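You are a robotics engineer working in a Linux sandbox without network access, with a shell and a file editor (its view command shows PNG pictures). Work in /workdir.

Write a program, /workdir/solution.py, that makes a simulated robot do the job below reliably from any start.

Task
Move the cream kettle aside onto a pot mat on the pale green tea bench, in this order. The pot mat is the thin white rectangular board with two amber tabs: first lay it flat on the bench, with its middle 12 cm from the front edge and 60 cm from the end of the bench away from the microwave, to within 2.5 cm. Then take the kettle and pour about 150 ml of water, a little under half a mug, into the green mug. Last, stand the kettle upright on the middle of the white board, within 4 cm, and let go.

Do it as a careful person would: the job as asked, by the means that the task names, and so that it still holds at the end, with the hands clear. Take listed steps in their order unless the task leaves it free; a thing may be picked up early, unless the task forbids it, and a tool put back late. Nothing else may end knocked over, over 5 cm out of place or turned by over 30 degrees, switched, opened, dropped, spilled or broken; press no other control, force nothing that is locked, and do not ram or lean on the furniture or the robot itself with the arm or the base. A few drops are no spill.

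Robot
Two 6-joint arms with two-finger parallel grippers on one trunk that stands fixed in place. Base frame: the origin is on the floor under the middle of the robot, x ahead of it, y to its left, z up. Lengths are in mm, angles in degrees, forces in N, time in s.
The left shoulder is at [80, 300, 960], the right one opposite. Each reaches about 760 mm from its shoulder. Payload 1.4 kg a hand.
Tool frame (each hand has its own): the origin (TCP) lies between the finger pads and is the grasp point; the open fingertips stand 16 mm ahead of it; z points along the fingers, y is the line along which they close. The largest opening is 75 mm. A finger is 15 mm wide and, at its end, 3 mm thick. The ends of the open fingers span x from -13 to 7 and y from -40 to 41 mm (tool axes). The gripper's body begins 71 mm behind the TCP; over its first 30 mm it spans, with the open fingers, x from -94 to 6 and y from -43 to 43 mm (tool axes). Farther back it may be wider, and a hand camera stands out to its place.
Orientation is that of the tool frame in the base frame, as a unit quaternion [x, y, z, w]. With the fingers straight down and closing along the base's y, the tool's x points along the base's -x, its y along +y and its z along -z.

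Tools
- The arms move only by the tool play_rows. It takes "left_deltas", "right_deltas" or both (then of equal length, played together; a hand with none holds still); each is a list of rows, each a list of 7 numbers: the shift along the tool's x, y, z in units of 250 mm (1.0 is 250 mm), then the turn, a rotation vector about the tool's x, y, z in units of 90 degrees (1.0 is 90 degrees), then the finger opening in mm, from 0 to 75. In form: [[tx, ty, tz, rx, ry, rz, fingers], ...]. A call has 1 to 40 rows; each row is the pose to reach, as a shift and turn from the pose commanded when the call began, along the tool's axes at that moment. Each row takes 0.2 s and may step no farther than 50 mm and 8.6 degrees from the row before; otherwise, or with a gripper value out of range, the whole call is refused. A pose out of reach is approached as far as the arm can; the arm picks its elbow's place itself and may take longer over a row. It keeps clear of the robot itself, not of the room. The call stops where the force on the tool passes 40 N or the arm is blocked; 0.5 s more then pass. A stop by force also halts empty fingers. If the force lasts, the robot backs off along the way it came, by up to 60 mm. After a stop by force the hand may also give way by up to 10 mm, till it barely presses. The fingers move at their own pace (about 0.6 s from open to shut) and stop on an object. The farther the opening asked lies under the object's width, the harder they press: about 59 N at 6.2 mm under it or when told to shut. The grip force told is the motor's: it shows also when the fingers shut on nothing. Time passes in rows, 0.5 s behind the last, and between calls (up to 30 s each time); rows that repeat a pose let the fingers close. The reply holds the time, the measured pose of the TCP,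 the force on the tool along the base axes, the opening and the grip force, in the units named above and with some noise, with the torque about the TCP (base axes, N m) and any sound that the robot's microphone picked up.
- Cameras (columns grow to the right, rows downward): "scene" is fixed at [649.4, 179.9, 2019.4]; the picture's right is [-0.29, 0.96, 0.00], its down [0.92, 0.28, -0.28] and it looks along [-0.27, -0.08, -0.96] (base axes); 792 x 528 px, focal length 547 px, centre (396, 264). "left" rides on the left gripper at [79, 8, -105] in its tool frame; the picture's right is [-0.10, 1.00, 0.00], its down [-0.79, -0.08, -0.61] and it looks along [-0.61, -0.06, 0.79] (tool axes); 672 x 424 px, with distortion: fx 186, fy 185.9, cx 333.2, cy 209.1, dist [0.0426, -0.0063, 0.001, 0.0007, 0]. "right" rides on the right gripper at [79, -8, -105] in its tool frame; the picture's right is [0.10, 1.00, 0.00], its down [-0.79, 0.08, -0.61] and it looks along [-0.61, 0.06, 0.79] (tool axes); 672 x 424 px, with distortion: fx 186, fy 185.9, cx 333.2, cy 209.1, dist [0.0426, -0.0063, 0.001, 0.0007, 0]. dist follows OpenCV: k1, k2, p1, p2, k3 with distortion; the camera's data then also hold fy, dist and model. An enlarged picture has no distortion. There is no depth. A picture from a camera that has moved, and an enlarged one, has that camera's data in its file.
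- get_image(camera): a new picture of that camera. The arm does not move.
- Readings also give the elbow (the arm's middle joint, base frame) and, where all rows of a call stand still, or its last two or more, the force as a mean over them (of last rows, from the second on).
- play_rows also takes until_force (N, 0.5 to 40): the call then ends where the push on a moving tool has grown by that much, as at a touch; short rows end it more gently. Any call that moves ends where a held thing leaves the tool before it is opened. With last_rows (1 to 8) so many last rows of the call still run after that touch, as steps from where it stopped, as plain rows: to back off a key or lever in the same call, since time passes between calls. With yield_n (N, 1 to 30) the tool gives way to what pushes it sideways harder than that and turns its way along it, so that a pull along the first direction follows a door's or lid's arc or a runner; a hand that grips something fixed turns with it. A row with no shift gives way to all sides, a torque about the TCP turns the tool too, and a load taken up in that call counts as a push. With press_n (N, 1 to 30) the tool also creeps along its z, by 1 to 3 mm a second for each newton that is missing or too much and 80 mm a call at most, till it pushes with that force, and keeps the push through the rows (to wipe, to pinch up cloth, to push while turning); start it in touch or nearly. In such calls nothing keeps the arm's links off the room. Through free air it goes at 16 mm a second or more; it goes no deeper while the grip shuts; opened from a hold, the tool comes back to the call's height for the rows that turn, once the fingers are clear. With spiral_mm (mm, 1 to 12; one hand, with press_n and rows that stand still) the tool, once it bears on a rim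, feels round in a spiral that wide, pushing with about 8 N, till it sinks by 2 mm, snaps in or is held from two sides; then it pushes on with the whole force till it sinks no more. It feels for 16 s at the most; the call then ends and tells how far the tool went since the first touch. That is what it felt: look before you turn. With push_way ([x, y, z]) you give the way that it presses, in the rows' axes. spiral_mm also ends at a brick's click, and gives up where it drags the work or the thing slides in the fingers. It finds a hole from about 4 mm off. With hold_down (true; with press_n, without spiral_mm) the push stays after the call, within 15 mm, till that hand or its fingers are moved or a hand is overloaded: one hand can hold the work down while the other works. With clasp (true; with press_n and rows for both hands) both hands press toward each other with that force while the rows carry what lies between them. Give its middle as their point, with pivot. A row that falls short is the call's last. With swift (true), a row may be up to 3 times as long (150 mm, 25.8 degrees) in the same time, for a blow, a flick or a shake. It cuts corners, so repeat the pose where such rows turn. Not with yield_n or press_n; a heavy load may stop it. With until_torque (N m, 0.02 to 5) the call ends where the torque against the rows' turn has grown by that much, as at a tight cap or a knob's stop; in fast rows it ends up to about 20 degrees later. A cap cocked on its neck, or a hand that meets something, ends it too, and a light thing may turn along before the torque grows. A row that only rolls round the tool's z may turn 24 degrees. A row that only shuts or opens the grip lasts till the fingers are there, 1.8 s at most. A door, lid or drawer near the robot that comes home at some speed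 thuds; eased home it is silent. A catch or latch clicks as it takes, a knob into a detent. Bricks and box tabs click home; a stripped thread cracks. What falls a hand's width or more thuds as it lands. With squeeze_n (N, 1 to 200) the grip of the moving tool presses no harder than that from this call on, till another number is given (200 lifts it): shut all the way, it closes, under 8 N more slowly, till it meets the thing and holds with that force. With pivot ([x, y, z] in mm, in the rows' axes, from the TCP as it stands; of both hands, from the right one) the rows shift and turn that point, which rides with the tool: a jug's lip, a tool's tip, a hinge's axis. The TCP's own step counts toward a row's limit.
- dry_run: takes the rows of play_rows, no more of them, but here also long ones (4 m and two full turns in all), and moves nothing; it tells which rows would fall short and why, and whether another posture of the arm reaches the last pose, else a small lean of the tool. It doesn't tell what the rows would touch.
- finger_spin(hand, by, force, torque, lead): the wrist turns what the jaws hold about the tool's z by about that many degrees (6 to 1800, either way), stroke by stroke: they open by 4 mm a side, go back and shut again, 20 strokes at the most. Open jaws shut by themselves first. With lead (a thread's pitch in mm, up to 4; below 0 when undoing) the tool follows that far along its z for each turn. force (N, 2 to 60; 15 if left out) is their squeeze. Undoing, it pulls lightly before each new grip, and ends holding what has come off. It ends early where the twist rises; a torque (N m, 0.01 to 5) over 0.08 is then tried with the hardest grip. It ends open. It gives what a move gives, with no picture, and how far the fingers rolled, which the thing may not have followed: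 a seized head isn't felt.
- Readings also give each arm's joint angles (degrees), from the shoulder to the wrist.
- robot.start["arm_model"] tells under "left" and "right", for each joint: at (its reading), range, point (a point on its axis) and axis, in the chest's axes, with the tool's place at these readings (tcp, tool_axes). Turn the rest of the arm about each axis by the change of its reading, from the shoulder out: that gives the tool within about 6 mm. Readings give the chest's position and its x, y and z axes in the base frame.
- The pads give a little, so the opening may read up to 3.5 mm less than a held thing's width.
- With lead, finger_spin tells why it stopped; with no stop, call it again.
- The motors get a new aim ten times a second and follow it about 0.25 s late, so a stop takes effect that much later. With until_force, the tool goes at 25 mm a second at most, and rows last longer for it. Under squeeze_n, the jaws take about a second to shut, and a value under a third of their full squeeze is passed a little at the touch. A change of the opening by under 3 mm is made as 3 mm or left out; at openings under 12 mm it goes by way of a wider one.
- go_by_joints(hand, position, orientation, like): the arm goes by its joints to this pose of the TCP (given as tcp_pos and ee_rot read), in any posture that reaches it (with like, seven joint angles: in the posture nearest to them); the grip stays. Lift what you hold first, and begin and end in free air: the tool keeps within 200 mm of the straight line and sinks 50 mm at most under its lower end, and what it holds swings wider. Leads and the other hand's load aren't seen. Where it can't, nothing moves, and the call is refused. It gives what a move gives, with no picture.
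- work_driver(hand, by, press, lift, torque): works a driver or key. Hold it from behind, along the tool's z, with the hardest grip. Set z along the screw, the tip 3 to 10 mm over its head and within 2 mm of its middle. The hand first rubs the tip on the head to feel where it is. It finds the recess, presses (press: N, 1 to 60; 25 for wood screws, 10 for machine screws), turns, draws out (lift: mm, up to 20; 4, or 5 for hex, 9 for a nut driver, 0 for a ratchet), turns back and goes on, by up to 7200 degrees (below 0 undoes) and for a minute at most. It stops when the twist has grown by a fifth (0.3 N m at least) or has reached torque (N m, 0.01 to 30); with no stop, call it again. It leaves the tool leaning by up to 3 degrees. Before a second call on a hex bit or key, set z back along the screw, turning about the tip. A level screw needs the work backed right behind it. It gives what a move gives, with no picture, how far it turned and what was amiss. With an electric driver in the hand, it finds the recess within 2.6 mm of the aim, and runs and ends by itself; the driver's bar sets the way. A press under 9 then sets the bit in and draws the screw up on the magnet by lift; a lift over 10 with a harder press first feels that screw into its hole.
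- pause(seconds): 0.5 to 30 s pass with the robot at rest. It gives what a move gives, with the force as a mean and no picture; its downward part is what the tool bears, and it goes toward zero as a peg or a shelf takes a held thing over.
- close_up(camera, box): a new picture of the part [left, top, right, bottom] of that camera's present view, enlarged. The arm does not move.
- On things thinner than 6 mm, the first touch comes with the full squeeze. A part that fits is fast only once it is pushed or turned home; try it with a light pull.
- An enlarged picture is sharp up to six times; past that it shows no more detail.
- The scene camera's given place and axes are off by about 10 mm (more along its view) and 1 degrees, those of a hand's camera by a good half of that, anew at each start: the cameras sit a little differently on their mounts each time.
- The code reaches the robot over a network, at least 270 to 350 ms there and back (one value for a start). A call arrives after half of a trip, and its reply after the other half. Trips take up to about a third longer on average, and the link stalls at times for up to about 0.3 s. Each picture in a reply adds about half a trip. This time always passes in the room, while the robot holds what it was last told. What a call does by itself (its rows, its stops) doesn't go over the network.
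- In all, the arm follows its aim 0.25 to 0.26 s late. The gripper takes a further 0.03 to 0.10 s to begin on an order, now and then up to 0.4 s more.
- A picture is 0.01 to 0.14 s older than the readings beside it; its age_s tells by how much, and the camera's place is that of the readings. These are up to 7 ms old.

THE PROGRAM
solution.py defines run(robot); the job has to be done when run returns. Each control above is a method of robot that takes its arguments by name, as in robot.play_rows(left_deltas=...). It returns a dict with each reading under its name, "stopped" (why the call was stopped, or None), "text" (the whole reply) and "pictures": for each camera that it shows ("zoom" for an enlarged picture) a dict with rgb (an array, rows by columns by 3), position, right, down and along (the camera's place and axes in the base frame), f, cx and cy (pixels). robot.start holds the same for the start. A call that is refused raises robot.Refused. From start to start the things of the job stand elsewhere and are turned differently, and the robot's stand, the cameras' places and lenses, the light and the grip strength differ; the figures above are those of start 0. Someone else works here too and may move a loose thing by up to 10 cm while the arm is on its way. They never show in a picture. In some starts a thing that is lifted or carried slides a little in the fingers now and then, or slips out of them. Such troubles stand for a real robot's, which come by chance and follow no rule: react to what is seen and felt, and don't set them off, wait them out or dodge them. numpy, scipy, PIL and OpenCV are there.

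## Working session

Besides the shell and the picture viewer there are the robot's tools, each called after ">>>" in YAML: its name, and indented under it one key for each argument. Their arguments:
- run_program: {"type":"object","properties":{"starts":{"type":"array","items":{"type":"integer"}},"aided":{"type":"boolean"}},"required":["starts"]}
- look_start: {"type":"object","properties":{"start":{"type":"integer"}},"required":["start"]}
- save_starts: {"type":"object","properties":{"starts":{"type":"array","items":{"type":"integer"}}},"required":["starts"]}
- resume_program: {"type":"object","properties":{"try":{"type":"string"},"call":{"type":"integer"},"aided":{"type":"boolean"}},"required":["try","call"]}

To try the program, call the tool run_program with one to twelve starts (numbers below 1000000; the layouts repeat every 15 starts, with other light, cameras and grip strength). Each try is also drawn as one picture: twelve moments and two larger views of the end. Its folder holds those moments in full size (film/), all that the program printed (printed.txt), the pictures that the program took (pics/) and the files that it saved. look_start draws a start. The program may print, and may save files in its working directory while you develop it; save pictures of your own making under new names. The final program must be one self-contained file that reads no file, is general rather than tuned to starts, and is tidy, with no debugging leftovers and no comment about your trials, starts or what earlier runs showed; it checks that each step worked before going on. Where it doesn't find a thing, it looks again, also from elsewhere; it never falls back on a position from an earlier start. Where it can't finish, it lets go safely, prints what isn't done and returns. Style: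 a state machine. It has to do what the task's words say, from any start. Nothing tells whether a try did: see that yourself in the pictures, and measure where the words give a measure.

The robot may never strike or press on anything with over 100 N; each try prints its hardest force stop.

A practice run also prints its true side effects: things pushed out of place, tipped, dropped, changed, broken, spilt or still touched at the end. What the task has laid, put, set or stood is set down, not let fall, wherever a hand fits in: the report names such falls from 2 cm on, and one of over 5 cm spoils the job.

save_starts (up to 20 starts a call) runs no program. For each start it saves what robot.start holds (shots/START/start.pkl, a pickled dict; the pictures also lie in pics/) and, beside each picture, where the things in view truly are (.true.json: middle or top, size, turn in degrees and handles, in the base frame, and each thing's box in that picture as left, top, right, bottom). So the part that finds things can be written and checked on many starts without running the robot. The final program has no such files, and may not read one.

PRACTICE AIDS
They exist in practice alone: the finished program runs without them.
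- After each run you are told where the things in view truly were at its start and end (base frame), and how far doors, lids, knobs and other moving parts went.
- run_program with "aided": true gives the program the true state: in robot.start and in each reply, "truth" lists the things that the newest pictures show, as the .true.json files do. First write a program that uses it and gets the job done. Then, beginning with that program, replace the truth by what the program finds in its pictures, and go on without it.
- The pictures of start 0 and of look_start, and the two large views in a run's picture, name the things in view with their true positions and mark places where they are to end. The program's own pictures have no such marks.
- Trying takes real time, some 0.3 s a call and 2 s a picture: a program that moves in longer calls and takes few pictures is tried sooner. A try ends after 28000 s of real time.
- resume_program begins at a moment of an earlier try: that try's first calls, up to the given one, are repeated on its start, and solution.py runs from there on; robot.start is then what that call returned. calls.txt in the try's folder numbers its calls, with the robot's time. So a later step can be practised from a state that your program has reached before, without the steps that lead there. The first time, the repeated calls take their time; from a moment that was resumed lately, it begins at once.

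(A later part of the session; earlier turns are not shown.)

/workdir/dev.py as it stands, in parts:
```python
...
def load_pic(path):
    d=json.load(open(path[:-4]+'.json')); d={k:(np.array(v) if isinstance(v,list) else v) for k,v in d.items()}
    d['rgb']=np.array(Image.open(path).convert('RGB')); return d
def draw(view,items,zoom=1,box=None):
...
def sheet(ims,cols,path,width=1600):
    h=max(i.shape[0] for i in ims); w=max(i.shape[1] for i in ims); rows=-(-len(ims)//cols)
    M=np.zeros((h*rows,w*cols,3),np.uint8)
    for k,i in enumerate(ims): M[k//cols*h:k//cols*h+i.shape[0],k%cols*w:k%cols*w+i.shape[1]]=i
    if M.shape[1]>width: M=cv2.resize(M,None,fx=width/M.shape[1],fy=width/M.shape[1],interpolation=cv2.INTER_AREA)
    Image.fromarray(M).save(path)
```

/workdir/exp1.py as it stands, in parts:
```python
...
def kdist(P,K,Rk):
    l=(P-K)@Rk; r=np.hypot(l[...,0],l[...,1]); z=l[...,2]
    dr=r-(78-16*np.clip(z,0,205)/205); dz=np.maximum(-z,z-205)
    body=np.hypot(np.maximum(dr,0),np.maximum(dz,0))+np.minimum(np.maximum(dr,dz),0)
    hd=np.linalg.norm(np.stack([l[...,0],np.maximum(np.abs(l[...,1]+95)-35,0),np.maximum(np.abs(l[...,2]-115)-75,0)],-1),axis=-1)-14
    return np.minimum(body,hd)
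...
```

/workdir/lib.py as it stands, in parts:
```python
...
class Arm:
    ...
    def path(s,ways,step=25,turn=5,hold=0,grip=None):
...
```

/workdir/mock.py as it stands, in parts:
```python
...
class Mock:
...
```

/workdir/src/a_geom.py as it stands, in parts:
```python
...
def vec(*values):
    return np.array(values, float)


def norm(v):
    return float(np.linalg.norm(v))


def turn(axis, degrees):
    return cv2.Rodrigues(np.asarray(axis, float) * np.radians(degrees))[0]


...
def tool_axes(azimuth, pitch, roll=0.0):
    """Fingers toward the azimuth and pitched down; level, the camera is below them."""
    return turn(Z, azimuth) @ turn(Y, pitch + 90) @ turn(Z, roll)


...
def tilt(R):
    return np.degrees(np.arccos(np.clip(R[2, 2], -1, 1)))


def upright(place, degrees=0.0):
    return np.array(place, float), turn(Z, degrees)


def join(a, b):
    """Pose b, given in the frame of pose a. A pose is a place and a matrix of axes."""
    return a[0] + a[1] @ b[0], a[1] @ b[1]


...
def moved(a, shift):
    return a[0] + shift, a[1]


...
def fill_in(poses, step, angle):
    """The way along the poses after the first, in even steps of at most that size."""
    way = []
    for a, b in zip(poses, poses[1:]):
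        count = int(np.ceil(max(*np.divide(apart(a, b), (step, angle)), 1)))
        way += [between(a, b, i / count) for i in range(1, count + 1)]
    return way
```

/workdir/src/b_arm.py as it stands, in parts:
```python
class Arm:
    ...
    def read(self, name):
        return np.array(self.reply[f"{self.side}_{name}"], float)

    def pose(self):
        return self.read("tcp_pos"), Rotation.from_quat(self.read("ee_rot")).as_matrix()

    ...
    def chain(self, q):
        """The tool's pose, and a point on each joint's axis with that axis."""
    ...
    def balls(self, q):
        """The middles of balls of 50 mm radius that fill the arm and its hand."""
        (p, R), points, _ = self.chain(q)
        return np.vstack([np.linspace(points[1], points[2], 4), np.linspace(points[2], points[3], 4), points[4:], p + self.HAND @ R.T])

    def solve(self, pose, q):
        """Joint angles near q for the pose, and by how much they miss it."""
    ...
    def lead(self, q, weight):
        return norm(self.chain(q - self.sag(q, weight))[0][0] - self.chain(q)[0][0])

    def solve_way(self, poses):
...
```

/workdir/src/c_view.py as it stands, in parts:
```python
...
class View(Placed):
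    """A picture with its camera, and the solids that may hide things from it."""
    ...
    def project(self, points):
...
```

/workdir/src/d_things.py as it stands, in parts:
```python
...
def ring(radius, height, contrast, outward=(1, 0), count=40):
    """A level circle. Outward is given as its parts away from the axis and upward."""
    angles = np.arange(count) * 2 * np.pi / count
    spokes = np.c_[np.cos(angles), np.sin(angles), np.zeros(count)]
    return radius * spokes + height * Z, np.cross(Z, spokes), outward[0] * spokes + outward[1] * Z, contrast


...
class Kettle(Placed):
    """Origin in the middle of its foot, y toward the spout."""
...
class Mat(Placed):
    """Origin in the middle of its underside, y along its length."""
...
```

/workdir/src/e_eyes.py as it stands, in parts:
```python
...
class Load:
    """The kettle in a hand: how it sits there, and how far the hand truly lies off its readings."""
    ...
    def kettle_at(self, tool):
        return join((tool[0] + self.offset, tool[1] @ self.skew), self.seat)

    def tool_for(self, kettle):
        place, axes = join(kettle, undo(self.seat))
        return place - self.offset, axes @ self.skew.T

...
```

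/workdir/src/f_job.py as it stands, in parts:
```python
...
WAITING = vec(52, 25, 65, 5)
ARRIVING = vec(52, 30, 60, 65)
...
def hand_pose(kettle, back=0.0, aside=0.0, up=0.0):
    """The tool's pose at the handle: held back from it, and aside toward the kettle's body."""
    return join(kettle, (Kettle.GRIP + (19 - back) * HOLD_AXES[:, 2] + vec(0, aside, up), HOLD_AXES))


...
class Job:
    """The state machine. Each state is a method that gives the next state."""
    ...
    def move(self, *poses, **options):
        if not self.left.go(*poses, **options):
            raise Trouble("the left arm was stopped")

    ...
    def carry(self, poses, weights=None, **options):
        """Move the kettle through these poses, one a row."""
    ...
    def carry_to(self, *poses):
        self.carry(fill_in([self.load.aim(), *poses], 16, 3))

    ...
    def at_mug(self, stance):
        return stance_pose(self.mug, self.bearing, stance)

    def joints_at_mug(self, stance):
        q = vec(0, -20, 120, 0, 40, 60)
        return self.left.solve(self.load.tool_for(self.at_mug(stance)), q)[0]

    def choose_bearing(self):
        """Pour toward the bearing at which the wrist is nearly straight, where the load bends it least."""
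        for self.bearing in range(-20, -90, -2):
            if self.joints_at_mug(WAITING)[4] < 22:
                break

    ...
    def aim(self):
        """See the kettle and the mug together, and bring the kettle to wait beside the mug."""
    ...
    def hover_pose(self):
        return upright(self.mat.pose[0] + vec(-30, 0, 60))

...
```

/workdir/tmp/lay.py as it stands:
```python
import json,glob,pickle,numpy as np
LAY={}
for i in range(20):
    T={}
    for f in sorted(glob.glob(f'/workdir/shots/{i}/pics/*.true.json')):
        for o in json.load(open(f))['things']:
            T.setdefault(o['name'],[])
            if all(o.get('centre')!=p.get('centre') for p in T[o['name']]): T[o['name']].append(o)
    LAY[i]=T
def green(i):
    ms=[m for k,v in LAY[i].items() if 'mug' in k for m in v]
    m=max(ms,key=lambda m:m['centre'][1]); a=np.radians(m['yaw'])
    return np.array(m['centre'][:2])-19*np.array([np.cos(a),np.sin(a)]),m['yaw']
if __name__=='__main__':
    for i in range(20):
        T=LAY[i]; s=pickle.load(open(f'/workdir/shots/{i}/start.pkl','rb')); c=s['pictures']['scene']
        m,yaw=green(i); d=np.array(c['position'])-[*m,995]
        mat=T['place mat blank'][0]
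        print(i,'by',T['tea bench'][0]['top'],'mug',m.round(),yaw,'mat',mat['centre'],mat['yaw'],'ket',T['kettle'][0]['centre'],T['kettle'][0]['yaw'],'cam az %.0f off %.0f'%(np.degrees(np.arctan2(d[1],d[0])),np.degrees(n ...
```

```bash
cd /workdir && ls runs | tail -12 && ls runs/028_start4 runs/028_start4/film && cut -c1-260 runs/028_start4/printed.txt | tail -22; python3 tmp/lay.py | head -15; python3 - <<'E'
import sys; sys.path.insert(0,'/workdir')
from tmp.lay import *
for k,v in LAY[4].items():
    for o in v: print(k,{a:b for a,b in o.items() if a not in('name','box')})
E
```

```text
026_start42
026_start44
027_start2
027_start6
028_start0
028_start1
028_start11
028_start13
028_start2
028_start3
028_start4
028_start8
runs/028_start4:
calls.txt
film
film.png
pics
printed.txt
solution.py

runs/028_start4/film:
00_0s.png
01_7s.png
02_33s.png
03_50s.png
04_59s.png
05_65s.png
06_93s.png
07_108s.png
08_129s.png
09_151s.png
10_182s.png
11_187s.png
61 140.1 [gauge] level 0.0 Mug@r60:0.81/81 W 7.5:0.014 seen 4.0 Mug@s61:0.67/28 W blind
62 150.7 [pour] lip true [-65.2 -29.2  64.8] est [-66.3 -27.   61.9] tilt 51.1 rot err [-0.3  0.7 -0.2] trk [-2.6 -1.6  2.3] lead 60 gap 20.4 peak 76.9
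64 150.7 [aim] mug err [-5.4 -3.2] lip true [-65.2 -29.2  64.8] est [-66.5 -26.9  62.4] tilt 51.1 rot err [-0.1  0.6 -0.3] Mug@s63:0.62/28 Mug@r64:0.72/82 Kettle@s63:0.77/123 Kettle@r64:0.83/93
65 150.7 [gauge] level 12.0 Mug@r65:0.80/81 W 12.0:0.104 seen 4.0
66 160.7 [pour] lip true [-61.4 -27.3  77.3] est [-64.9 -25.7  73.1] tilt 49.8 rot err [-0.2 -0.9  1.1] trk [-5.2  0.   9.6] lead 51 gap 19.9 peak 80.2
68 160.7 [aim] mug err [-5.4 -4.7] lip true [-61.4 -27.3  77.3] est [-63.7 -24.6  74. ] tilt 49.8 rot err [-0.2  0.2 -0.1] Mug@s67:0.58/28 Mug@r68:0.72/82 Kettle@s67:0.75/125 Kettle@r68:0.79/83
69 160.7 [gauge] level 28.5 Mug@r69:0.79/81 W 28.5:0.116 seen 4.0
70 170.7 [pour] lip true [-60.1 -26.3  80.5] est [-63.2 -25.5  76.8] tilt 49.5 rot err [-0.3  0.4  0.9] trk [-4.9 -1.4 12.4] lead 58 gap 19.7 peak 82.6
72 170.7 [aim] mug err [-5.3 -2.7] lip true [-60.1 -26.3  80.5] est [-61.2 -23.8  78.7] tilt 49.5 rot err [-0.1  0.6  0.1] Mug@s71:0.60/28 Mug@r72:0.73/81 Kettle@s71:0.77/125 Kettle@r72:0.81/79
73 170.7 [gauge] level 45.0 Mug@r73:0.81/81 W 45.0:0.149 seen 4.0
76 183.1 [bring_back] K [ 175.1  151.9 1008.7] tilt 49.5 est-true [-4.6  1.2 -1.5] [ 0.3  0.2 -0.6] trk [-4.9 -1.4 12.4] lead 58 gap 19.7 Mat@s76:0.89/122
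   >> 77 185.8 ['the left forearm leant on something, up to 45 N', 'hardest press of base, trunk or arm so far: 43 N', 'stopped in row 7 (left hand): the arm was blocked (forearm on something outside); the commanded pose is now the measured one']
77 185.8 [hover] K [207.  157.7 956.2] tilt 42.7 est-true [-3.2 -2.2 -3.4] [-0.4  0.1  2.6] trk [0. 0. 0.] lead 0 gap 19.5
Step 'hover' failed: the left arm was stopped with the kettle.
   >> 78 187.3 ['the left forearm leant on something, up to 44 N', 'hardest press of base, trunk or arm so far: 43 N', 'stopped in row 4 (left hand): the arm was blocked (forearm on something outside); the commanded pose is now the measured one']
78 187.3 [give_up] K [202.1 183.2 918.4] tilt 42.7 est-true [-7.1  2.3 -2.1] [0.7 0.9 2.4] trk [0. 0. 0.] lead 0 gap 19.5
Step 'give_up' failed: the left arm was stopped with the kettle.
Not done: stand the kettle on the mat.


                                                                                                                                                                                                                                                                    
END 187.3 level 45.0 peak 82.4 todo ['stand the kettle on the mat'] {'survey': 2, 'aim': 9, 'gauge': 8, 'pour': 7}
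0 by [608.0, 200.0, 900.0] mug [433. 362.] 84.0 mat [381.0, -196.0, 902.0] -90.0 ket [688.0, 187.0, 1014.0] -90.0 cam az -40 off 15 f 547
1 by [608.0, 250.0, 900.0] mug [462. 444.] 50.0 mat [446.0, -35.0, 902.0] -90.0 ket [688.0, 237.0, 1014.0] -90.0 cam az -46 off 22 f 684
2 by [608.0, 200.0, 900.0] mug [404. 353.] 23.0 mat [417.0, -126.0, 902.0] -90.0 ket [688.0, 187.0, 1014.0] -90.0 cam az 78 off 34 f 725
3 by [608.0, 100.0, 900.0] mug [469. 244.] -6.0 mat [436.0, -195.0, 902.0] -90.0 ket [688.0, 87.0, 1014.0] -90.0 cam az -161 off 18 f 725
4 by [608.0, 100.0, 900.0] mug [399. 213.] 9.0 mat [389.0, -240.0, 902.0] -90.0 ket [688.0, 87.0, 1014.0] -90.0 cam az -79 off 23 f 553
5 by [608.0, 150.0, 900.0] mug [469. 318.] 135.0 mat [455.0, -251.0, 902.0] -90.0 ket [688.0, 137.0, 1014.0] -90.0 cam az -74 off 13 f 482
6 by [608.0, 100.0, 900.0] mug [500. 259.] 175.0 mat [424.0, -221.0, 902.0] -90.0 ket [688.0, 87.0, 1014.0] -90.0 cam az -118 off 17 f 502
7 by [608.0, 200.0, 900.0] mug [414. 306.] -102.0 mat [386.0, -129.0, 902.0] -90.0 ket [688.0, 187.0, 1014.0] -90.0 cam az -78 off 27 f 615
8 by [608.0, 150.0, 900.0] mug [484. 200.] -109.0 mat [509.0, -142.0, 902.0] -90.0 ket [688.0, 137.0, 1014.0] -90.0 cam az -130 off 23 f 666
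9 by [608.0, 100.0, 900.0] mug [410. 287.] 119.0 mat [388.0, -215.0, 902.0] -90.0 ket [688.0, 87.0, 1014.0] -90.0 cam az -77 off 14 f 528
10 by [608.0, 200.0, 900.0] mug [467. 317.] 75.0 mat [500.0, -113.0, 902.0] -90.0 ket [688.0, 187.0, 1014.0] -90.0 cam az -70 off 21 f 634
11 by [608.0, 100.0, 900.0] mug [426. 177.] 7.0 mat [419.0, -180.0, 902.0] -90.0 ket [688.0, 87.0, 1014.0] -90.0 cam az -43 off 11 f 472
12 by [608.0, 100.0, 900.0] mug [431. 182.] 108.0 mat [383.0, -130.0, 902.0] -90.0 ket [688.0, 87.0, 1014.0] -90.0 cam az -117 off 30 f 674
13 by [608.0, 100.0, 900.0] mug [460. 221.] 135.0 mat [472.0, -237.0, 902.0] -90.0 ket [688.0, 87.0, 1014.0] -90.0 cam az -144 off 21 f 662
14 by [608.0, 150.0, 900.0] mug [486. 322.] -66.0 mat [395.0, -211.0, 902.0] -90.0 ket [688.0, 137.0, 1014.0] -90.0 cam az -81 off 33 f 554
place mat blank {'centre': [389.0, -240.0, 902.0], 'size': [200.0, 150.0, 4.0], 'yaw': -90.0, 'tilt': 0, 'foot_top_z': [900.0, 904.0]}
tea bench {'top': [608.0, 100.0, 900.0], 'size': [1460.0, 520.0], 'yaw': -90.0}
kettle {'centre': [688.0, 87.0, 1014.0], 'size': [219.0, 156.0, 196.0], 'yaw': -90.0, 'tilt': 0, 'foot_top_z': [916.0, 1112.0], 'handles': [[688.0, -7.0, 1029.0]]}
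mug {'centre': [418.0, 216.0, 947.0], 'size': [116.0, 78.0, 95.0], 'yaw': 9.0, 'tilt': 0, 'foot_top_z': [900.0, 995.0], 'handles': [[471.0, 224.0, 955.0]]}
microwave timer dial {'centre': [438.0, 417.0, 997.0], 'handles': [[438.0, 417.0, 997.0]], 'moves': 'turns', 'axis': [1.0, 0.0, 0.0], 'pivot': [452.0, 417.0, 997.0], 'now': 0.0, 'shut_open': [0.0, 300.0]}
microwave power dial {'centre': [438.0, 417.0, 1094.0], 'handles': [[438.0, 417.0, 1094.0]], 'moves': 'turns', 'axis': [1.0, 0.0, 0.0], 'pivot': [452.0, 417.0, 1094.0], 'now': 180.0, 'shut_open': [0.0, 180.0]}
teaspoon {'centre': [370.0, -546.0, 907.0], 'size': [140.0, 29.0, 14.0], 'yaw': -90.0, 'tilt': 0, 'foot_top_z': [900.0, 914.0], 'handles': [[370.0, -527.0, 907.0]]}
kitchen scale {'centre': [528.0, -526.0, 909.0], 'size': [170.0, 220.0, 18.0], 'yaw': -90.0, 'tilt': 0, 'foot_top_z': [900.0, 918.0]}
tea bench first drawer {'centre': [511.0, 430.0, 797.0], 'handles': [[316.0, 430.0, 815.0]], 'moves': 'slides', 'axis': [-1.0, 0.0, 0.0], 'now': 0.0, 'shut_open': [0.0, 320.0]}
toaster browning dial {'centre': [540.0, -256.0, 938.0], 'handles': [[539.0, -256.0, 938.0]], 'moves': 'turns', 'axis': [1.0, 0.0, 0.0], 'pivot': [545.0, -256.0, 938.0], 'now': 100.0, 'shut_open': [0.0, 250.0]}
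kettle switch {'centre': [591.0, 63.0, 938.0], 'handles': [[587.0, 60.0, 942.0]], 'moves': 'turns', 'axis': [0.5, -0.87, 0.0], 'pivot': [625.0, 82.0, 938.0], 'now': 0.0, 'shut_open': [0.0, 14.0]}
microwave door {'centre': [466.0, 646.0, 1041.0], 'handles': [[414.0, 501.0, 1041.0]], 'moves': 'turns', 'axis': [0.0, 0.0, -1.0], 'pivot': [452.0, 818.0, 1035.0], 'now': 0.0, 'shut_open': [0.0, 100.0]}
toaster cancel button {'centre': [543.0, -196.0, 938.0], 'handles': [[541.0, -196.0, 938.0]], 'moves': 'slides', 'axis': [1.0, 0.0, 0.0], 'now': -0.0, 'shut_open': [0.0, 2.0]}
tea bench second drawer {'centre': [511.0, -230.0, 797.0], 'handles': [[316.0, -230.0, 815.0]], 'moves': 'slides', 'axis': [-1.0, 0.0, 0.0], 'now': 0.0, 'shut_open': [0.0, 320.0]}
kitchen door lever {'centre': [-31.0, 563.0, 1021.0], 'handles': [[44.0, 601.0, 1022.0]], 'moves': 'turns', 'axis': [-0.99, -0.1, 0.0], 'pivot': [-7.0, 526.0, 1020.0], 'now': -0.0, 'shut_open': [0.0, 40.0]}
kettle lid {'centre': [689.0, 115.0, 1115.0], 'handles': [[688.0, 131.0, 1138.0]], 'moves': 'turns', 'axis': [1.0, 0.0, 0.0], 'pivot': [688.0, 56.0, 1115.0], 'now': -0.0, 'shut_open': [0.0, 82.0]}
```

View /workdir/runs/028_start4/film.png

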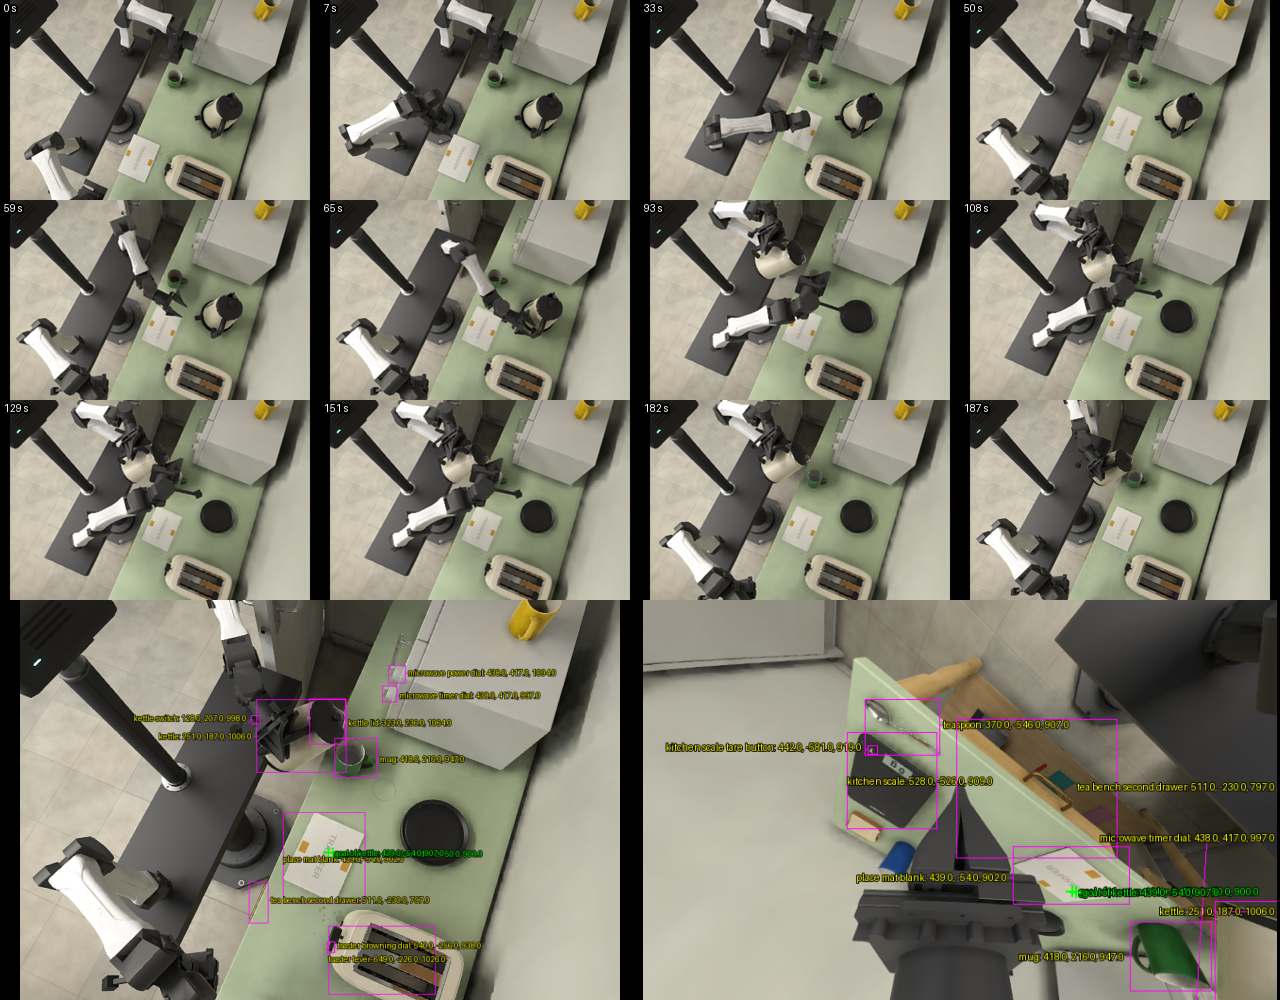

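```bash
cd /workdir && grep -n "def kdist" -A14 exp1.py; python3 - <<'E'
import sys; sys.path.insert(0,'/workdir')
from tmp.lay import *
for i in range(15):
    print(i,LAY[i]['tea bench'][0]['top'][1],[ (k,v[0]['centre'],v[0].get('pivot')) for k,v in LAY[i].items() if 'kitchen door' in k])
names={}
for i in range(15):
    for k,v in LAY[i].items(): names.setdefault(k,[]).append(i)
print({k:len(v) for k,v in names.items()})
E
cat > tmp/t25.py <<'E'
import sys; sys.path.insert(0,'/workdir')
from dev import *
from mock import Mock
from tmp.lay import LAY,green
np.set_printoptions(precision=0)
for i in range(15):
    m=Mock(i); j=Job(m); by=LAY[i]['tea bench'][0]['top'][1]
    j.mug=vec(*green(i)[0],900); j.mat=Mat(upright((450,by-150,900)),np.zeros(6)); j.goal=j.mat.pose[0]
    j.kettle=upright((688,by+18,916)); L=j.left
    j.move((vec(330,260,1080),tool_axes(-10,65)),(vec(420,by,1130),tool_axes(-20,30)),hand_pose(j.kettle,200,25,20),hand_pose(j.kettle),opening=0)
    j.load=Load(L,j.kettle); qg=L.q
    j.choose_bearing()
    o=[]
    for st in (ARRIVING,WAITING,(85,5,0,0)):
        q=j.joints_at_mug(st); o.append(f'{q} E{L.chain(q)[1][2]}')
    qh=L.solve(j.load.tool_for(j.hover_pose()),qg)[0]
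    print(i,by,j.mug[:2],j.bearing,*o,'hover',qh,L.chain(qh)[1][2],'grip',qg)
E
OMP_NUM_THREADS=1 python3 tmp/t25.py
```

```text
8:def kdist(P,K,Rk):
9-    l=(P-K)@Rk; r=np.hypot(l[...,0],l[...,1]); z=l[...,2]
10-    dr=r-(78-16*np.clip(z,0,205)/205); dz=np.maximum(-z,z-205)
11-    body=np.hypot(np.maximum(dr,0),np.maximum(dz,0))+np.minimum(np.maximum(dr,dz),0)
12-    hd=np.linalg.norm(np.stack([l[...,0],np.maximum(np.abs(l[...,1]+95)-35,0),np.maximum(np.abs(l[...,2]-115)-75,0)],-1),axis=-1)-14
13-    return np.minimum(body,hd)
14-cam=np.array([79,-8,-105.]); cr,cd,ca=np.array([.1,1,0]),np.array([-.79,.08,-.61]),np.array([-.61,.06,.79])
15-HAND=np.array([[0,-40,16],[0,40,16],[0,0,-40],[-94,43,-71],[-94,-43,-71],[6,43,-71],[6,-43,-71],[100,0,-105],[80,25,-95],[80,-25,-95]])
16-def viewpoint(Rr,mug,psi):
17-    poses=[kpose(mug,psi,t) for t in (40,60,80)]
18-    def ev(q):
19-        (a,B),P,A=Rr.chain(q); c=a+B@cam
20-        pts=np.r_[a+HAND@B.T,[P[2]+(P[3]-P[2])*t for t in (0,.3,.6,1)],P[4:5]]
21-        rad=np.r_[np.zeros(len(HAND)),np.full(5,45)]
22-        clr=min((kdist(pts,K,Rk)-rad).min() for K,Rk in poses)
0 200.0 []
1 250.0 []
2 200.0 []
3 100.0 []
4 100.0 [('kitchen door lever', [-31.0, 563.0, 1021.0], [-7.0, 526.0, 1020.0])]
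5 150.0 []
6 100.0 [('kitchen door lever', [-31.0, 563.0, 1021.0], [-7.0, 526.0, 1020.0])]
7 200.0 []
8 150.0 []
9 100.0 [('kitchen door lever', [-31.0, 563.0, 1021.0], [-7.0, 526.0, 1020.0])]
10 200.0 []
11 100.0 [('kitchen door lever', [-31.0, 563.0, 1021.0], [-7.0, 526.0, 1020.0])]
12 100.0 [('kitchen door lever', [-31.0, 563.0, 1021.0], [-7.0, 526.0, 1020.0])]
13 100.0 []
14 150.0 []
{'place mat blank': 15, 'tea bench': 15, 'kettle': 15, 'mug': 15, 'teaspoon': 15, 'kitchen scale tare button': 14, 'microwave timer dial': 14, 'microwave power dial': 15, 'kitchen scale': 15, 'kettle switch': 15, 'tea bench first drawer': 15, 'kettle lid': 14, 'kettle base': 10, 'toaster browning dial': 9, 'toaster cancel button': 5, 'microwave door': 10, 'tea bench second drawer': 7, 'kitchen door lever': 5}
0 200.0 [433. 362.] -38 [-27. -50. 129.   6.  21.  61.] E[-102.  217. 1130.] [-30. -55. 144.  -6.  18.  62.] E[-109.  202. 1113.] [-26. -20. 128. -27.  24.  98.] E[  -4.  269. 1208.] hover [ 59.  19. 103. -29. 145.   7.] [ 115.  207. 1209.] grip [ 22.  44.  75. -27. 108.   5.]
1 250.0 [462. 444.] -30 [-36. -38. 126.  -3.  20.  61.] E[ -57.  216. 1167.] [-38. -40. 141. -17.  18.  62.] E[ -59.  207. 1161.] [-35.  -8. 119. -30.  23.  98.] E[  45.  289. 1221.] hover [ 55.  11. 114. -32. 141.   6.] [  99.  243. 1220.] grip [ 17.  40.  82. -30. 103.   4.]
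2 200.0 [404. 353.] -36 [-25. -57. 129.  14.  25.  60.] E[-123.  216. 1104.] [-29. -64. 144.   4.  21.  61.] E[-130.  194. 1076.] [-26. -29. 132. -23.  26.  97.] E[ -35.  253. 1192.] hover [ 59.  19. 103. -29. 145.   7.] [ 115.  207. 1209.] grip [ 22.  44.  75. -27. 108.   5.]
3 100.0 [469. 244.] -56 [ -7. -42. 127.   0.  23.  60.] E[ -96.  280. 1156.] [-10. -45. 142. -12.  20.  61.] E[-104.  272. 1147.] [ -7. -12. 122. -29.  25.  97.] E[  25.  296. 1218.] hover [ 65.  39.  73. -18. 151.   8.] [ 138.  132. 1166.] grip [ 31.  56.  52. -17. 117.   5.]
4 100.0 [399. 213.] -60 [ -4. -56. 129.  12.  22.  61.] E[-139.  287. 1107.] [ -8. -63. 144.   2.  18.  62.] E[-153.  271. 1081.] [ -3. -27. 132. -24.  24.  97.] E[ -42.  294. 1194.] hover [ 65.  39.  73. -18. 151.   8.] [ 138.  132. 1165.] grip [ 31.  56.  52. -16. 117.   5.]
5 150.0 [469. 318.] -46 [-18. -43. 127.   0.  22.  61.] E[ -92.  251. 1154.] [-20. -46. 142. -12.  20.  61.] E[ -98.  241. 1145.] [-18. -13. 122. -29.  24.  97.] E[  24.  288. 1218.] hover [ 62.  29.  89. -24. 148.   7.] [ 127.  170. 1192.] grip [ 27.  49.  66. -23. 113.   5.]
6 100.0 [500. 259.] -54 [ -8. -36. 125.  -4.  24.  60.] E[ -73.  281. 1175.] [-10. -37. 139. -17.  22.  61.] E[ -78.  276. 1170.] [ -9.  -6. 116. -30.  25.  97.] E[  54.  299. 1223.] hover [ 65.  39.  73. -18. 151.   8.] [ 138.  132. 1165.] grip [ 31.  56.  52. -16. 117.   5.]
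7 200.0 [414. 306.] -44 [-16. -56. 128.  13.  26.  60.] E[-130.  244. 1109.] [-21. -62. 144.   3.  21.  61.] E[-140.  225. 1083.] [-18. -27. 131. -23.  26.  97.] E[ -35.  269. 1195.] hover [ 59.  19. 103. -29. 145.   7.] [ 115.  208. 1209.] grip [ 22.  44.  75. -27. 108.   5.]
8 150.0 [484. 200.] -62 [ -0. -37. 125.  -3.  24.  60.] E[ -79.  299. 1171.] [ -3. -39. 140. -16.  21.  61.] E[ -85.  294. 1166.] [ -1.  -7. 118. -30.  25.  97.] E[  48.  300. 1222.] hover [ 62.  29.  89. -24. 148.   7.] [ 128.  171. 1192.] grip [ 27.  49.  66. -23. 113.   5.]
9 100.0 [410. 287.] -48 [-17. -56. 129.  12.  21.  61.] E[-131.  242. 1107.] [-21. -63. 144.   2.  17.  62.] E[-140.  223. 1082.] [-16. -27. 132. -24.  24.  97.] E[ -37.  272. 1195.] hover [ 65.  39.  73. -18. 151.   8.] [ 138.  132. 1166.] grip [ 31.  56.  52. -17. 117.   5.]
10 200.0 [467. 317.] -46 [-18. -43. 127.   1.  22.  61.] E[ -93.  250. 1152.] [-21. -46. 142. -12.  20.  61.] E[-100.  240. 1142.] [-18. -13. 123. -29.  24.  97.] E[  21.  288. 1217.] hover [ 59.  19. 103. -29. 145.   7.] [ 115.  208. 1209.] grip [ 22.  44.  75. -27. 108.   5.]
11 100.0 [426. 177.] -66 [  2. -48. 128.   5.  22.  61.] E[-117.  307. 1136.] [ -1. -52. 143.  -7.  19.  61.] E[-129.  298. 1121.] [  2. -18. 126. -27.  24.  97.] E[  -3.  303. 1211.] hover [ 65.  39.  73. -18. 151.   8.] [ 138.  132. 1166.] grip [ 31.  56.  52. -17. 117.   5.]
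12 100.0 [431. 182.] -66 [ -0. -47. 128.   3.  20.  61.] E[-114.  299. 1139.] [ -3. -51. 143.  -9.  17.  62.] E[-125.  290. 1126.] [  1. -17. 126. -28.  23.  98.] E[   2.  301. 1212.] hover [ 65.  39.  73. -18. 151.   8.] [ 138.  131. 1166.] grip [ 31.  56.  52. -16. 117.   5.]
13 100.0 [460. 221.] -60 [ -5. -43. 127.   0.  21.  61.] E[ -99.  286. 1153.] [ -8. -46. 142. -12.  19.  62.] E[-108.  278. 1144.] [ -4. -13. 123. -29.  24.  98.] E[  21.  297. 1217.] hover [ 65.  39.  73. -18. 151.   8.] [ 138.  132. 1165.] grip [ 31.  56.  52. -17. 117.   5.]
14 150.0 [486. 322.] -46 [-18. -39. 126.  -2.  22.  61.] E[ -79.  255. 1166.] [-20. -41. 141. -15.  20.  61.] E[ -84.  247. 1159.] [-18.  -9. 119. -30.  24.  97.] E[  41.  294. 1221.] hover [ 62.  29.  89. -24. 148.   7.] [ 128.  170. 1192.] grip [ 27.  49.  66. -23. 113.   5.]
```

```bash
cd /workdir && cat > tmp/t26.py <<'E'
import sys; sys.path.insert(0,'/workdir')
from dev import *
from mock import Mock
from tmp.lay import LAY,green
from exp1 import kdist
np.set_printoptions(precision=0)
def boxd(P,lo,hi): return np.linalg.norm(np.maximum(np.maximum(vec(*lo)-P,P-vec(*hi)),0),axis=-1)
SURF=np.vstack([ring(r,h,0,count=24)[0] for r,h in((78,0),(74,60),(68,120),(58,198))]+[np.c_[np.zeros(8),Kettle.HANDLE-[10,0]],[Kettle.LIP,vec(0,15,225),vec(-110,-62,20)]])
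def judge(j,way,by):
    L=j.left; ks=[j.load.kettle_at(L.chain(q)[0]) for q in way]; rim=j.mug+np.vstack([ring(39,95,0)[0],ring(75,85,0)[0]])
    S=np.array([k[0]+SURF@k[1].T for k in ks]); B=np.array([L.balls(q) for q in way])
    mug=min(kdist(rim,*k).min() for k in ks); hand=cdist(B.reshape(-1,3),rim).min()-50
    mw=min(boxd(S,(440,by+270,900),(900,900,1175)).min(),boxd(B,(440,by+270,900),(900,900,1175)).min()-50)
    to=min(boxd(S,(518,-600,900),(900,by-165,1090)).min(),boxd(B[:,:-3],(518,-600,900),(900,by-165,1090)).min()-50)
    door=boxd(B,(-55,by+360,0),(-5,2000,2000)).min()-50
    own=min(kdist(b[:7],*k).min() for b,k in zip(B,ks))-45
    return dict(n=len(way),mug=mug,hand=hand,mw=mw,toast=to,door=door,own=own,low=S[...,2].min(),tilt=max(tilt(k[1]) for k in ks),roll=max(abs(np.degrees(np.arcsin(k[1][2,0]))) for k in ks),j3=min(q[2] for q in way),dq=np.abs(np.diff(way,axis=0)).max(),step=max(norm(a[0]+a[1]@Kettle.MIDDLE-b[0]-b[1]@Kettle.MIDDLE) for a,b in zip(ks,ks[1:])),lead=max(L.lead(q,13.5) for q in way))
def setup(i,dm=(0,0)):
    m=Mock(i); j=Job(m); by=LAY[i]['tea bench'][0]['top'][1]
    j.mug=vec(*(green(i)[0]+dm),900); j.mat=Mat(upright((450,by-150,900)),np.zeros(6)); j.goal=j.mat.pose[0]
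    j.kettle=upright((688,by+18,916)); L=j.left
    j.move((vec(330,260,1080),tool_axes(-10,65)),(vec(420,by,1130),tool_axes(-20,30)),hand_pose(j.kettle,200,25,20),hand_pose(j.kettle),opening=0)
    j.load=Load(L,j.kettle); j.choose_bearing(); return j,by
def fmt(d): return ' '.join(f'{k} {v:.0f}' for k,v in d.items())
def arch(j,a,b,rise,n):
    L=j.left; qa=L.solve(j.load.tool_for(a),L.q)[0]; qb=L.solve(j.load.tool_for(b),L.q)[0]
    return [moved(j.load.kettle_at(L.chain(qa+(qb-qa)*s)[0]),rise*np.sin(np.pi*s)*Z) for s in np.arange(1,n+1)/n]
if __name__=='__main__':
  for i in range(15):
    j,by=setup(i); L=j.left; start=j.load.pose()
    sw=lambda d,a:(start[0]+d,turn(Z,a)@start[1])
    way=fill_in([start,sw(40*Z,-4)],5,5); way+=fill_in([way[-1],sw(68*Z,-10),sw(vec(-10,2,95),-16)],15,5)
    way+=arch(j,way[-1],j.at_mug(ARRIVING),50,24)
    w=L.solve_way([j.load.tool_for(p) for p in way]); print(i,'lift',fmt(judge(j,w,by))); j.carry(way)
    j.carry_to(j.at_mug(WAITING))
    way=fill_in([j.load.aim(),j.at_mug(ARRIVING)],16,3); way+=arch(j,way[-1],j.hover_pose(),50,28)
    w=L.solve_way([j.load.tool_for(p) for p in way]); print(i,'      back',fmt(judge(j,w,by)))
E
OMP_NUM_THREADS=1 python3 tmp/t26.py | sort -k2,2 -s
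```

```text
0       back n 32 mug 52 hand 194 mw 78 toast 0 door 199 own 76 low 948 tilt 52 roll 1 j3 101 dq 4 step 24 lead 141
1       back n 32 mug 52 hand 195 mw 67 toast 0 door 238 own 113 low 948 tilt 52 roll 1 j3 108 dq 4 step 21 lead 142
2       back n 32 mug 52 hand 194 mw 82 toast 0 door 194 own 60 low 948 tilt 52 roll 1 j3 101 dq 4 step 24 lead 137
3       back n 32 mug 52 hand 194 mw 75 toast 0 door 97 own 103 low 948 tilt 52 roll 1 j3 73 dq 5 step 26 lead 149
4       back n 32 mug 52 hand 187 mw 104 toast 0 door 84 own 60 low 948 tilt 52 roll 1 j3 73 dq 5 step 27 lead 143
5       back n 32 mug 52 hand 194 mw 68 toast 0 door 152 own 100 low 948 tilt 52 roll 1 j3 89 dq 5 step 25 lead 146
6       back n 32 mug 52 hand 194 mw 61 toast 0 door 102 own 105 low 948 tilt 52 roll 1 j3 73 dq 5 step 25 lead 151
7       back n 32 mug 52 hand 194 mw 122 toast 0 door 190 own 64 low 948 tilt 52 roll 1 j3 101 dq 4 step 22 lead 137
8       back n 32 mug 29 hand 184 mw 155 toast 0 door 143 own 110 low 948 tilt 52 roll 1 j3 89 dq 4 step 20 lead 147
9       back n 32 mug 52 hand 195 mw 41 toast 0 door 96 own 59 low 948 tilt 52 roll 1 j3 73 dq 5 step 30 lead 143
10       back n 32 mug 49 hand 194 mw 117 toast 0 door 198 own 98 low 948 tilt 52 roll 1 j3 101 dq 4 step 21 lead 143
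11       back n 32 mug 52 hand 193 mw 129 toast 0 door 83 own 83 low 948 tilt 52 roll 1 j3 73 dq 5 step 24 lead 146
12       back n 32 mug 52 hand 195 mw 123 toast 0 door 87 own 83 low 948 tilt 52 roll 1 j3 73 dq 5 step 25 lead 148
13       back n 32 mug 52 hand 194 mw 92 toast 0 door 95 own 98 low 948 tilt 52 roll 1 j3 73 dq 5 step 25 lead 149
14       back n 32 mug 52 hand 194 mw 63 toast 0 door 154 own 110 low 948 tilt 52 roll 1 j3 89 dq 5 step 25 lead 147
0 lift n 36 mug 63 hand 127 mw 63 toast 20 door 211 own 98 low 921 tilt 52 roll 1 j3 74 dq 4 step 23 lead 172
1 lift n 36 mug 59 hand 165 mw 45 toast 20 door 241 own 132 low 921 tilt 52 roll 1 j3 80 dq 4 step 20 lead 175
2 lift n 36 mug 67 hand 118 mw 75 toast 20 door 214 own 83 low 921 tilt 52 roll 1 j3 74 dq 4 step 24 lead 172
3 lift n 36 mug 62 hand 94 mw 67 toast 20 door 108 own 123 low 921 tilt 52 roll 1 j3 52 dq 4 step 25 lead 171
4 lift n 36 mug 67 hand 70 mw 98 toast 20 door 101 own 83 low 921 tilt 52 roll 1 j3 52 dq 5 step 28 lead 170
5 lift n 36 mug 61 hand 124 mw 57 toast 20 door 164 own 121 low 921 tilt 52 roll 1 j3 65 dq 4 step 23 lead 171
6 lift n 36 mug 59 hand 112 mw 54 toast 20 door 110 own 146 low 921 tilt 52 roll 1 j3 52 dq 4 step 24 lead 172
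7 lift n 36 mug 64 hand 91 mw 109 toast 20 door 212 own 86 low 921 tilt 52 roll 1 j3 74 dq 4 step 24 lead 172
8 lift n 36 mug 50 hand 60 mw 144 toast 20 door 154 own 141 low 921 tilt 52 roll 1 j3 65 dq 4 step 23 lead 172
9 lift n 36 mug 70 hand 102 mw 40 toast 20 door 110 own 82 low 921 tilt 52 roll 1 j3 52 dq 5 step 27 lead 170
10 lift n 36 mug 58 hand 99 mw 101 toast 20 door 214 own 119 low 921 tilt 52 roll 1 j3 74 dq 4 step 23 lead 172
11 lift n 36 mug 63 hand 62 mw 120 toast 20 door 96 own 104 low 921 tilt 52 roll 1 j3 52 dq 5 step 27 lead 171
12 lift n 36 mug 62 hand 62 mw 113 toast 20 door 100 own 105 low 921 tilt 52 roll 2 j3 52 dq 5 step 27 lead 171
13 lift n 36 mug 62 hand 79 mw 83 toast 20 door 106 own 119 low 921 tilt 52 roll 1 j3 52 dq 4 step 26 lead 172
14 lift n 36 mug 59 hand 132 mw 53 toast 20 door 164 own 133 low 921 tilt 52 roll 1 j3 65 dq 4 step 23 lead 172
```

```bash
cd /workdir && python3 - <<'E'
import sys; sys.path.insert(0,'/workdir')
from tmp.lay import *
for i in range(15):
    by=LAY[i]['tea bench'][0]['top'][1]
    print(i,by,[ (k[8:14],v[0]['centre'][0],v[0]['centre'][1]-by) for k,v in LAY[i].items() if 'toaster' in k],[(v['centre'][0],v['centre'][1]-by) for v in LAY[i]['microwave power dial']])
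E
grep -h "toaster" runs/028_start11/calls.txt runs/028_start11/printed.txt | head -3; ls runs/028_start11; rm -f tmp/a.png; python3 - <<'E'
import sys; sys.path.insert(0,'/workdir')
from dev import *
ims=[]
for i in (3,9,11,12,8,0):
    v=View(load_pic(f'shots/{i}/pics/000_scene.png'),(1,1)); by={0:200,8:150}.get(i,100)
    K=Kettle(upright((450,by-150,904),-10),np.zeros(6)); M=Mat(upright((450,by-150,900)),np.zeros(6))
    c=v.project(vec(540,by-170,950)); r=230*v.focal[0]/1080
    im=draw(v,[K,M],zoom=3,box=[*(c-r),*(c+r)]); ims.append(cv2.resize(im,(500,500)))
sheet(ims,3,'tmp/a.png')
E
```

```text
0 200.0 [('browni', 513.0, -330.0), ('cancel', 516.0, -270.0)] [(438.0, 317.0)]
1 250.0 [('cancel', 543.0, -240.0), ('browni', 540.0, -300.0)] [(438.0, 316.0)]
2 200.0 [] [(438.0, 317.0)]
3 100.0 [('browni', 540.0, -271.0)] [(438.0, 317.0)]
4 100.0 [('browni', 540.0, -356.0), ('cancel', 543.0, -296.0)] [(438.0, 317.0)]
5 150.0 [] [(438.0, 317.0)]
6 100.0 [('browni', 515.0, -330.0), ('cancel', 518.0, -270.0)] [(438.0, 317.0)]
7 200.0 [('cancel', 543.0, -240.0)] [(438.0, 317.0)]
8 150.0 [] [(438.0, 317.0)]
9 100.0 [('browni', 540.0, -276.0)] [(438.0, 317.0)]
10 200.0 [] [(438.0, 317.0)]
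11 100.0 [('browni', 540.0, -270.0)] [(438.0, 317.0)]
12 100.0 [('browni', 540.0, -268.0)] [(438.0, 317.0)]
13 100.0 [('browni', 587.0, -330.0)] [(438.0, 317.0)]
14 150.0 [] [(438.0, 317.0)]
calls.txt
film
film.png
pics
printed.txt
solution.py
```

View /workdir/tmp/a.png

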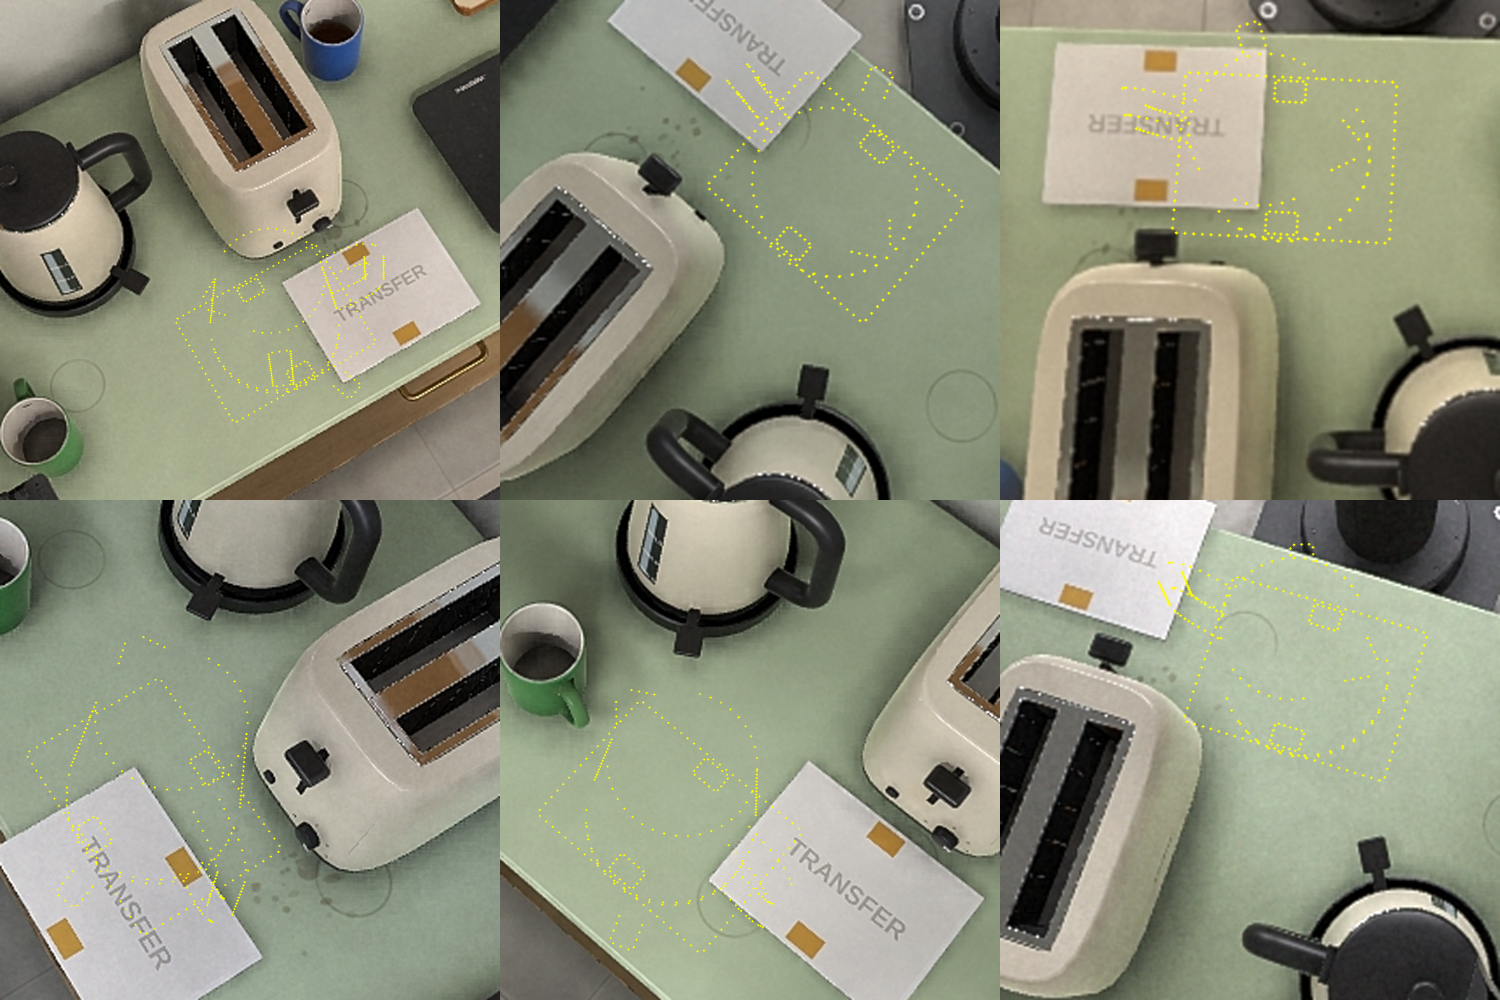

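```bash
cd /workdir && python3 - <<'E'
s=open('tmp/t26.py').read()
s=s.replace("to=min(boxd(S,(518,-600,900),(900,by-165,1090)).min(),boxd(B[:,:-3],(518,-600,900),(900,by-165,1090)).min()-50)",
"to=min(min(boxd(S,(fx+30,by+cy-52,900),(900,by+cy+52,1060)).min()-30,boxd(S,(fx-28,by+cy-20,1010),(900,by+cy+20,1045)).min()) for fx,cy in TOAST[by])")
s=s.replace("def judge","TOAST={100:[(545,-238),(518,-300)],150:[(518,-300),(545,-270)],200:[(518,-300),(545,-270)],250:[(545,-270)]}\ndef judge")
s=s.replace("rise*np.sin(np.pi*s)*Z","np.multiply(rise,np.sin(np.pi*s))")
s=s[:s.index("if __name__")]+'''
def lift(j,by,rise):
    L=j.left; start=j.load.pose()
    sw=lambda d,a:(start[0]+d,turn(Z,a)@start[1])
    way=fill_in([start,sw(40*Z,-4)],5,5); way+=fill_in([way[-1],sw(68*Z,-10),sw(vec(-10,2,95),-16)],15,5)
    way+=arch(j,way[-1],j.at_mug(ARRIVING),rise,24)
    w=L.solve_way([j.load.tool_for(p) for p in way]); d=judge(j,w[8:],by); j.carry(way); return d
def back(j,by,rise):
    L=j.left
    j.carry_to(j.at_mug(WAITING))
    way=fill_in([j.load.aim(),j.at_mug(ARRIVING)],16,3); way+=arch(j,way[-1],j.hover_pose(),rise,28)
    w=L.solve_way([j.load.tool_for(p) for p in way]); return judge(j,w,by)
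def worst(ds): return {k:(max if k in('n','tilt','roll','dq','step','lead') else min)(d[k] for d in ds) for k in ds[0]}
if __name__=='__main__':
  for rise in ((0,0,50),(-20,0,60),(-40,0,70),(-60,0,70),(-40,-20,70),(-40,0,90)):
    A,B=[],[]
    for i in range(15):
        j,by=setup(i); A.append(lift(j,by,rise)); B.append(back(j,by,rise))
    print(rise,'lift',fmt(worst(A))); print(rise,'back',fmt(worst(B)))
'''
open('tmp/t26.py','w').write(s)
E
OMP_NUM_THREADS=1 python3 tmp/t26.py
```

```text
(0, 0, 50) lift n 28 mug 50 hand 62 mw 40 toast 38 door 96 own 82 low 970 tilt 52 roll 2 j3 54 dq 5 step 28 lead 175
(0, 0, 50) back n 32 mug 29 hand 184 mw 41 toast 4 door 83 own 59 low 948 tilt 52 roll 1 j3 73 dq 5 step 30 lead 151
(-20, 0, 60) lift n 28 mug 50 hand 62 mw 46 toast 38 door 94 own 82 low 970 tilt 52 roll 2 j3 54 dq 5 step 27 lead 175
(-20, 0, 60) back n 32 mug 32 hand 187 mw 47 toast 10 door 79 own 59 low 948 tilt 52 roll 1 j3 73 dq 5 step 29 lead 147
(-40, 0, 70) lift n 28 mug 50 hand 62 mw 49 toast 38 door 92 own 82 low 970 tilt 52 roll 2 j3 54 dq 5 step 28 lead 175
(-40, 0, 70) back n 32 mug 36 hand 187 mw 54 toast 19 door 74 own 59 low 948 tilt 52 roll 1 j3 73 dq 5 step 29 lead 144
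(-60, 0, 70) lift n 28 mug 50 hand 62 mw 49 toast 38 door 89 own 82 low 970 tilt 52 roll 2 j3 54 dq 6 step 29 lead 175
(-60, 0, 70) back n 32 mug 38 hand 187 mw 61 toast 28 door 66 own 59 low 948 tilt 52 roll 1 j3 73 dq 6 step 28 lead 140
(-40, -20, 70) lift n 28 mug 50 hand 62 mw 59 toast 38 door 85 own 82 low 970 tilt 52 roll 2 j3 54 dq 5 step 26 lead 175
(-40, -20, 70) back n 32 mug 44 hand 187 mw 62 toast 13 door 68 own 59 low 948 tilt 52 roll 1 j3 73 dq 6 step 28 lead 144
(-40, 0, 90) lift n 28 mug 50 hand 62 mw 51 toast 38 door 93 own 82 low 970 tilt 52 roll 2 j3 54 dq 6 step 30 lead 175
(-40, 0, 90) back n 32 mug 40 hand 187 mw 60 toast 19 door 76 own 59 low 948 tilt 52 roll 1 j3 73 dq 5 step 30 lead 143
```

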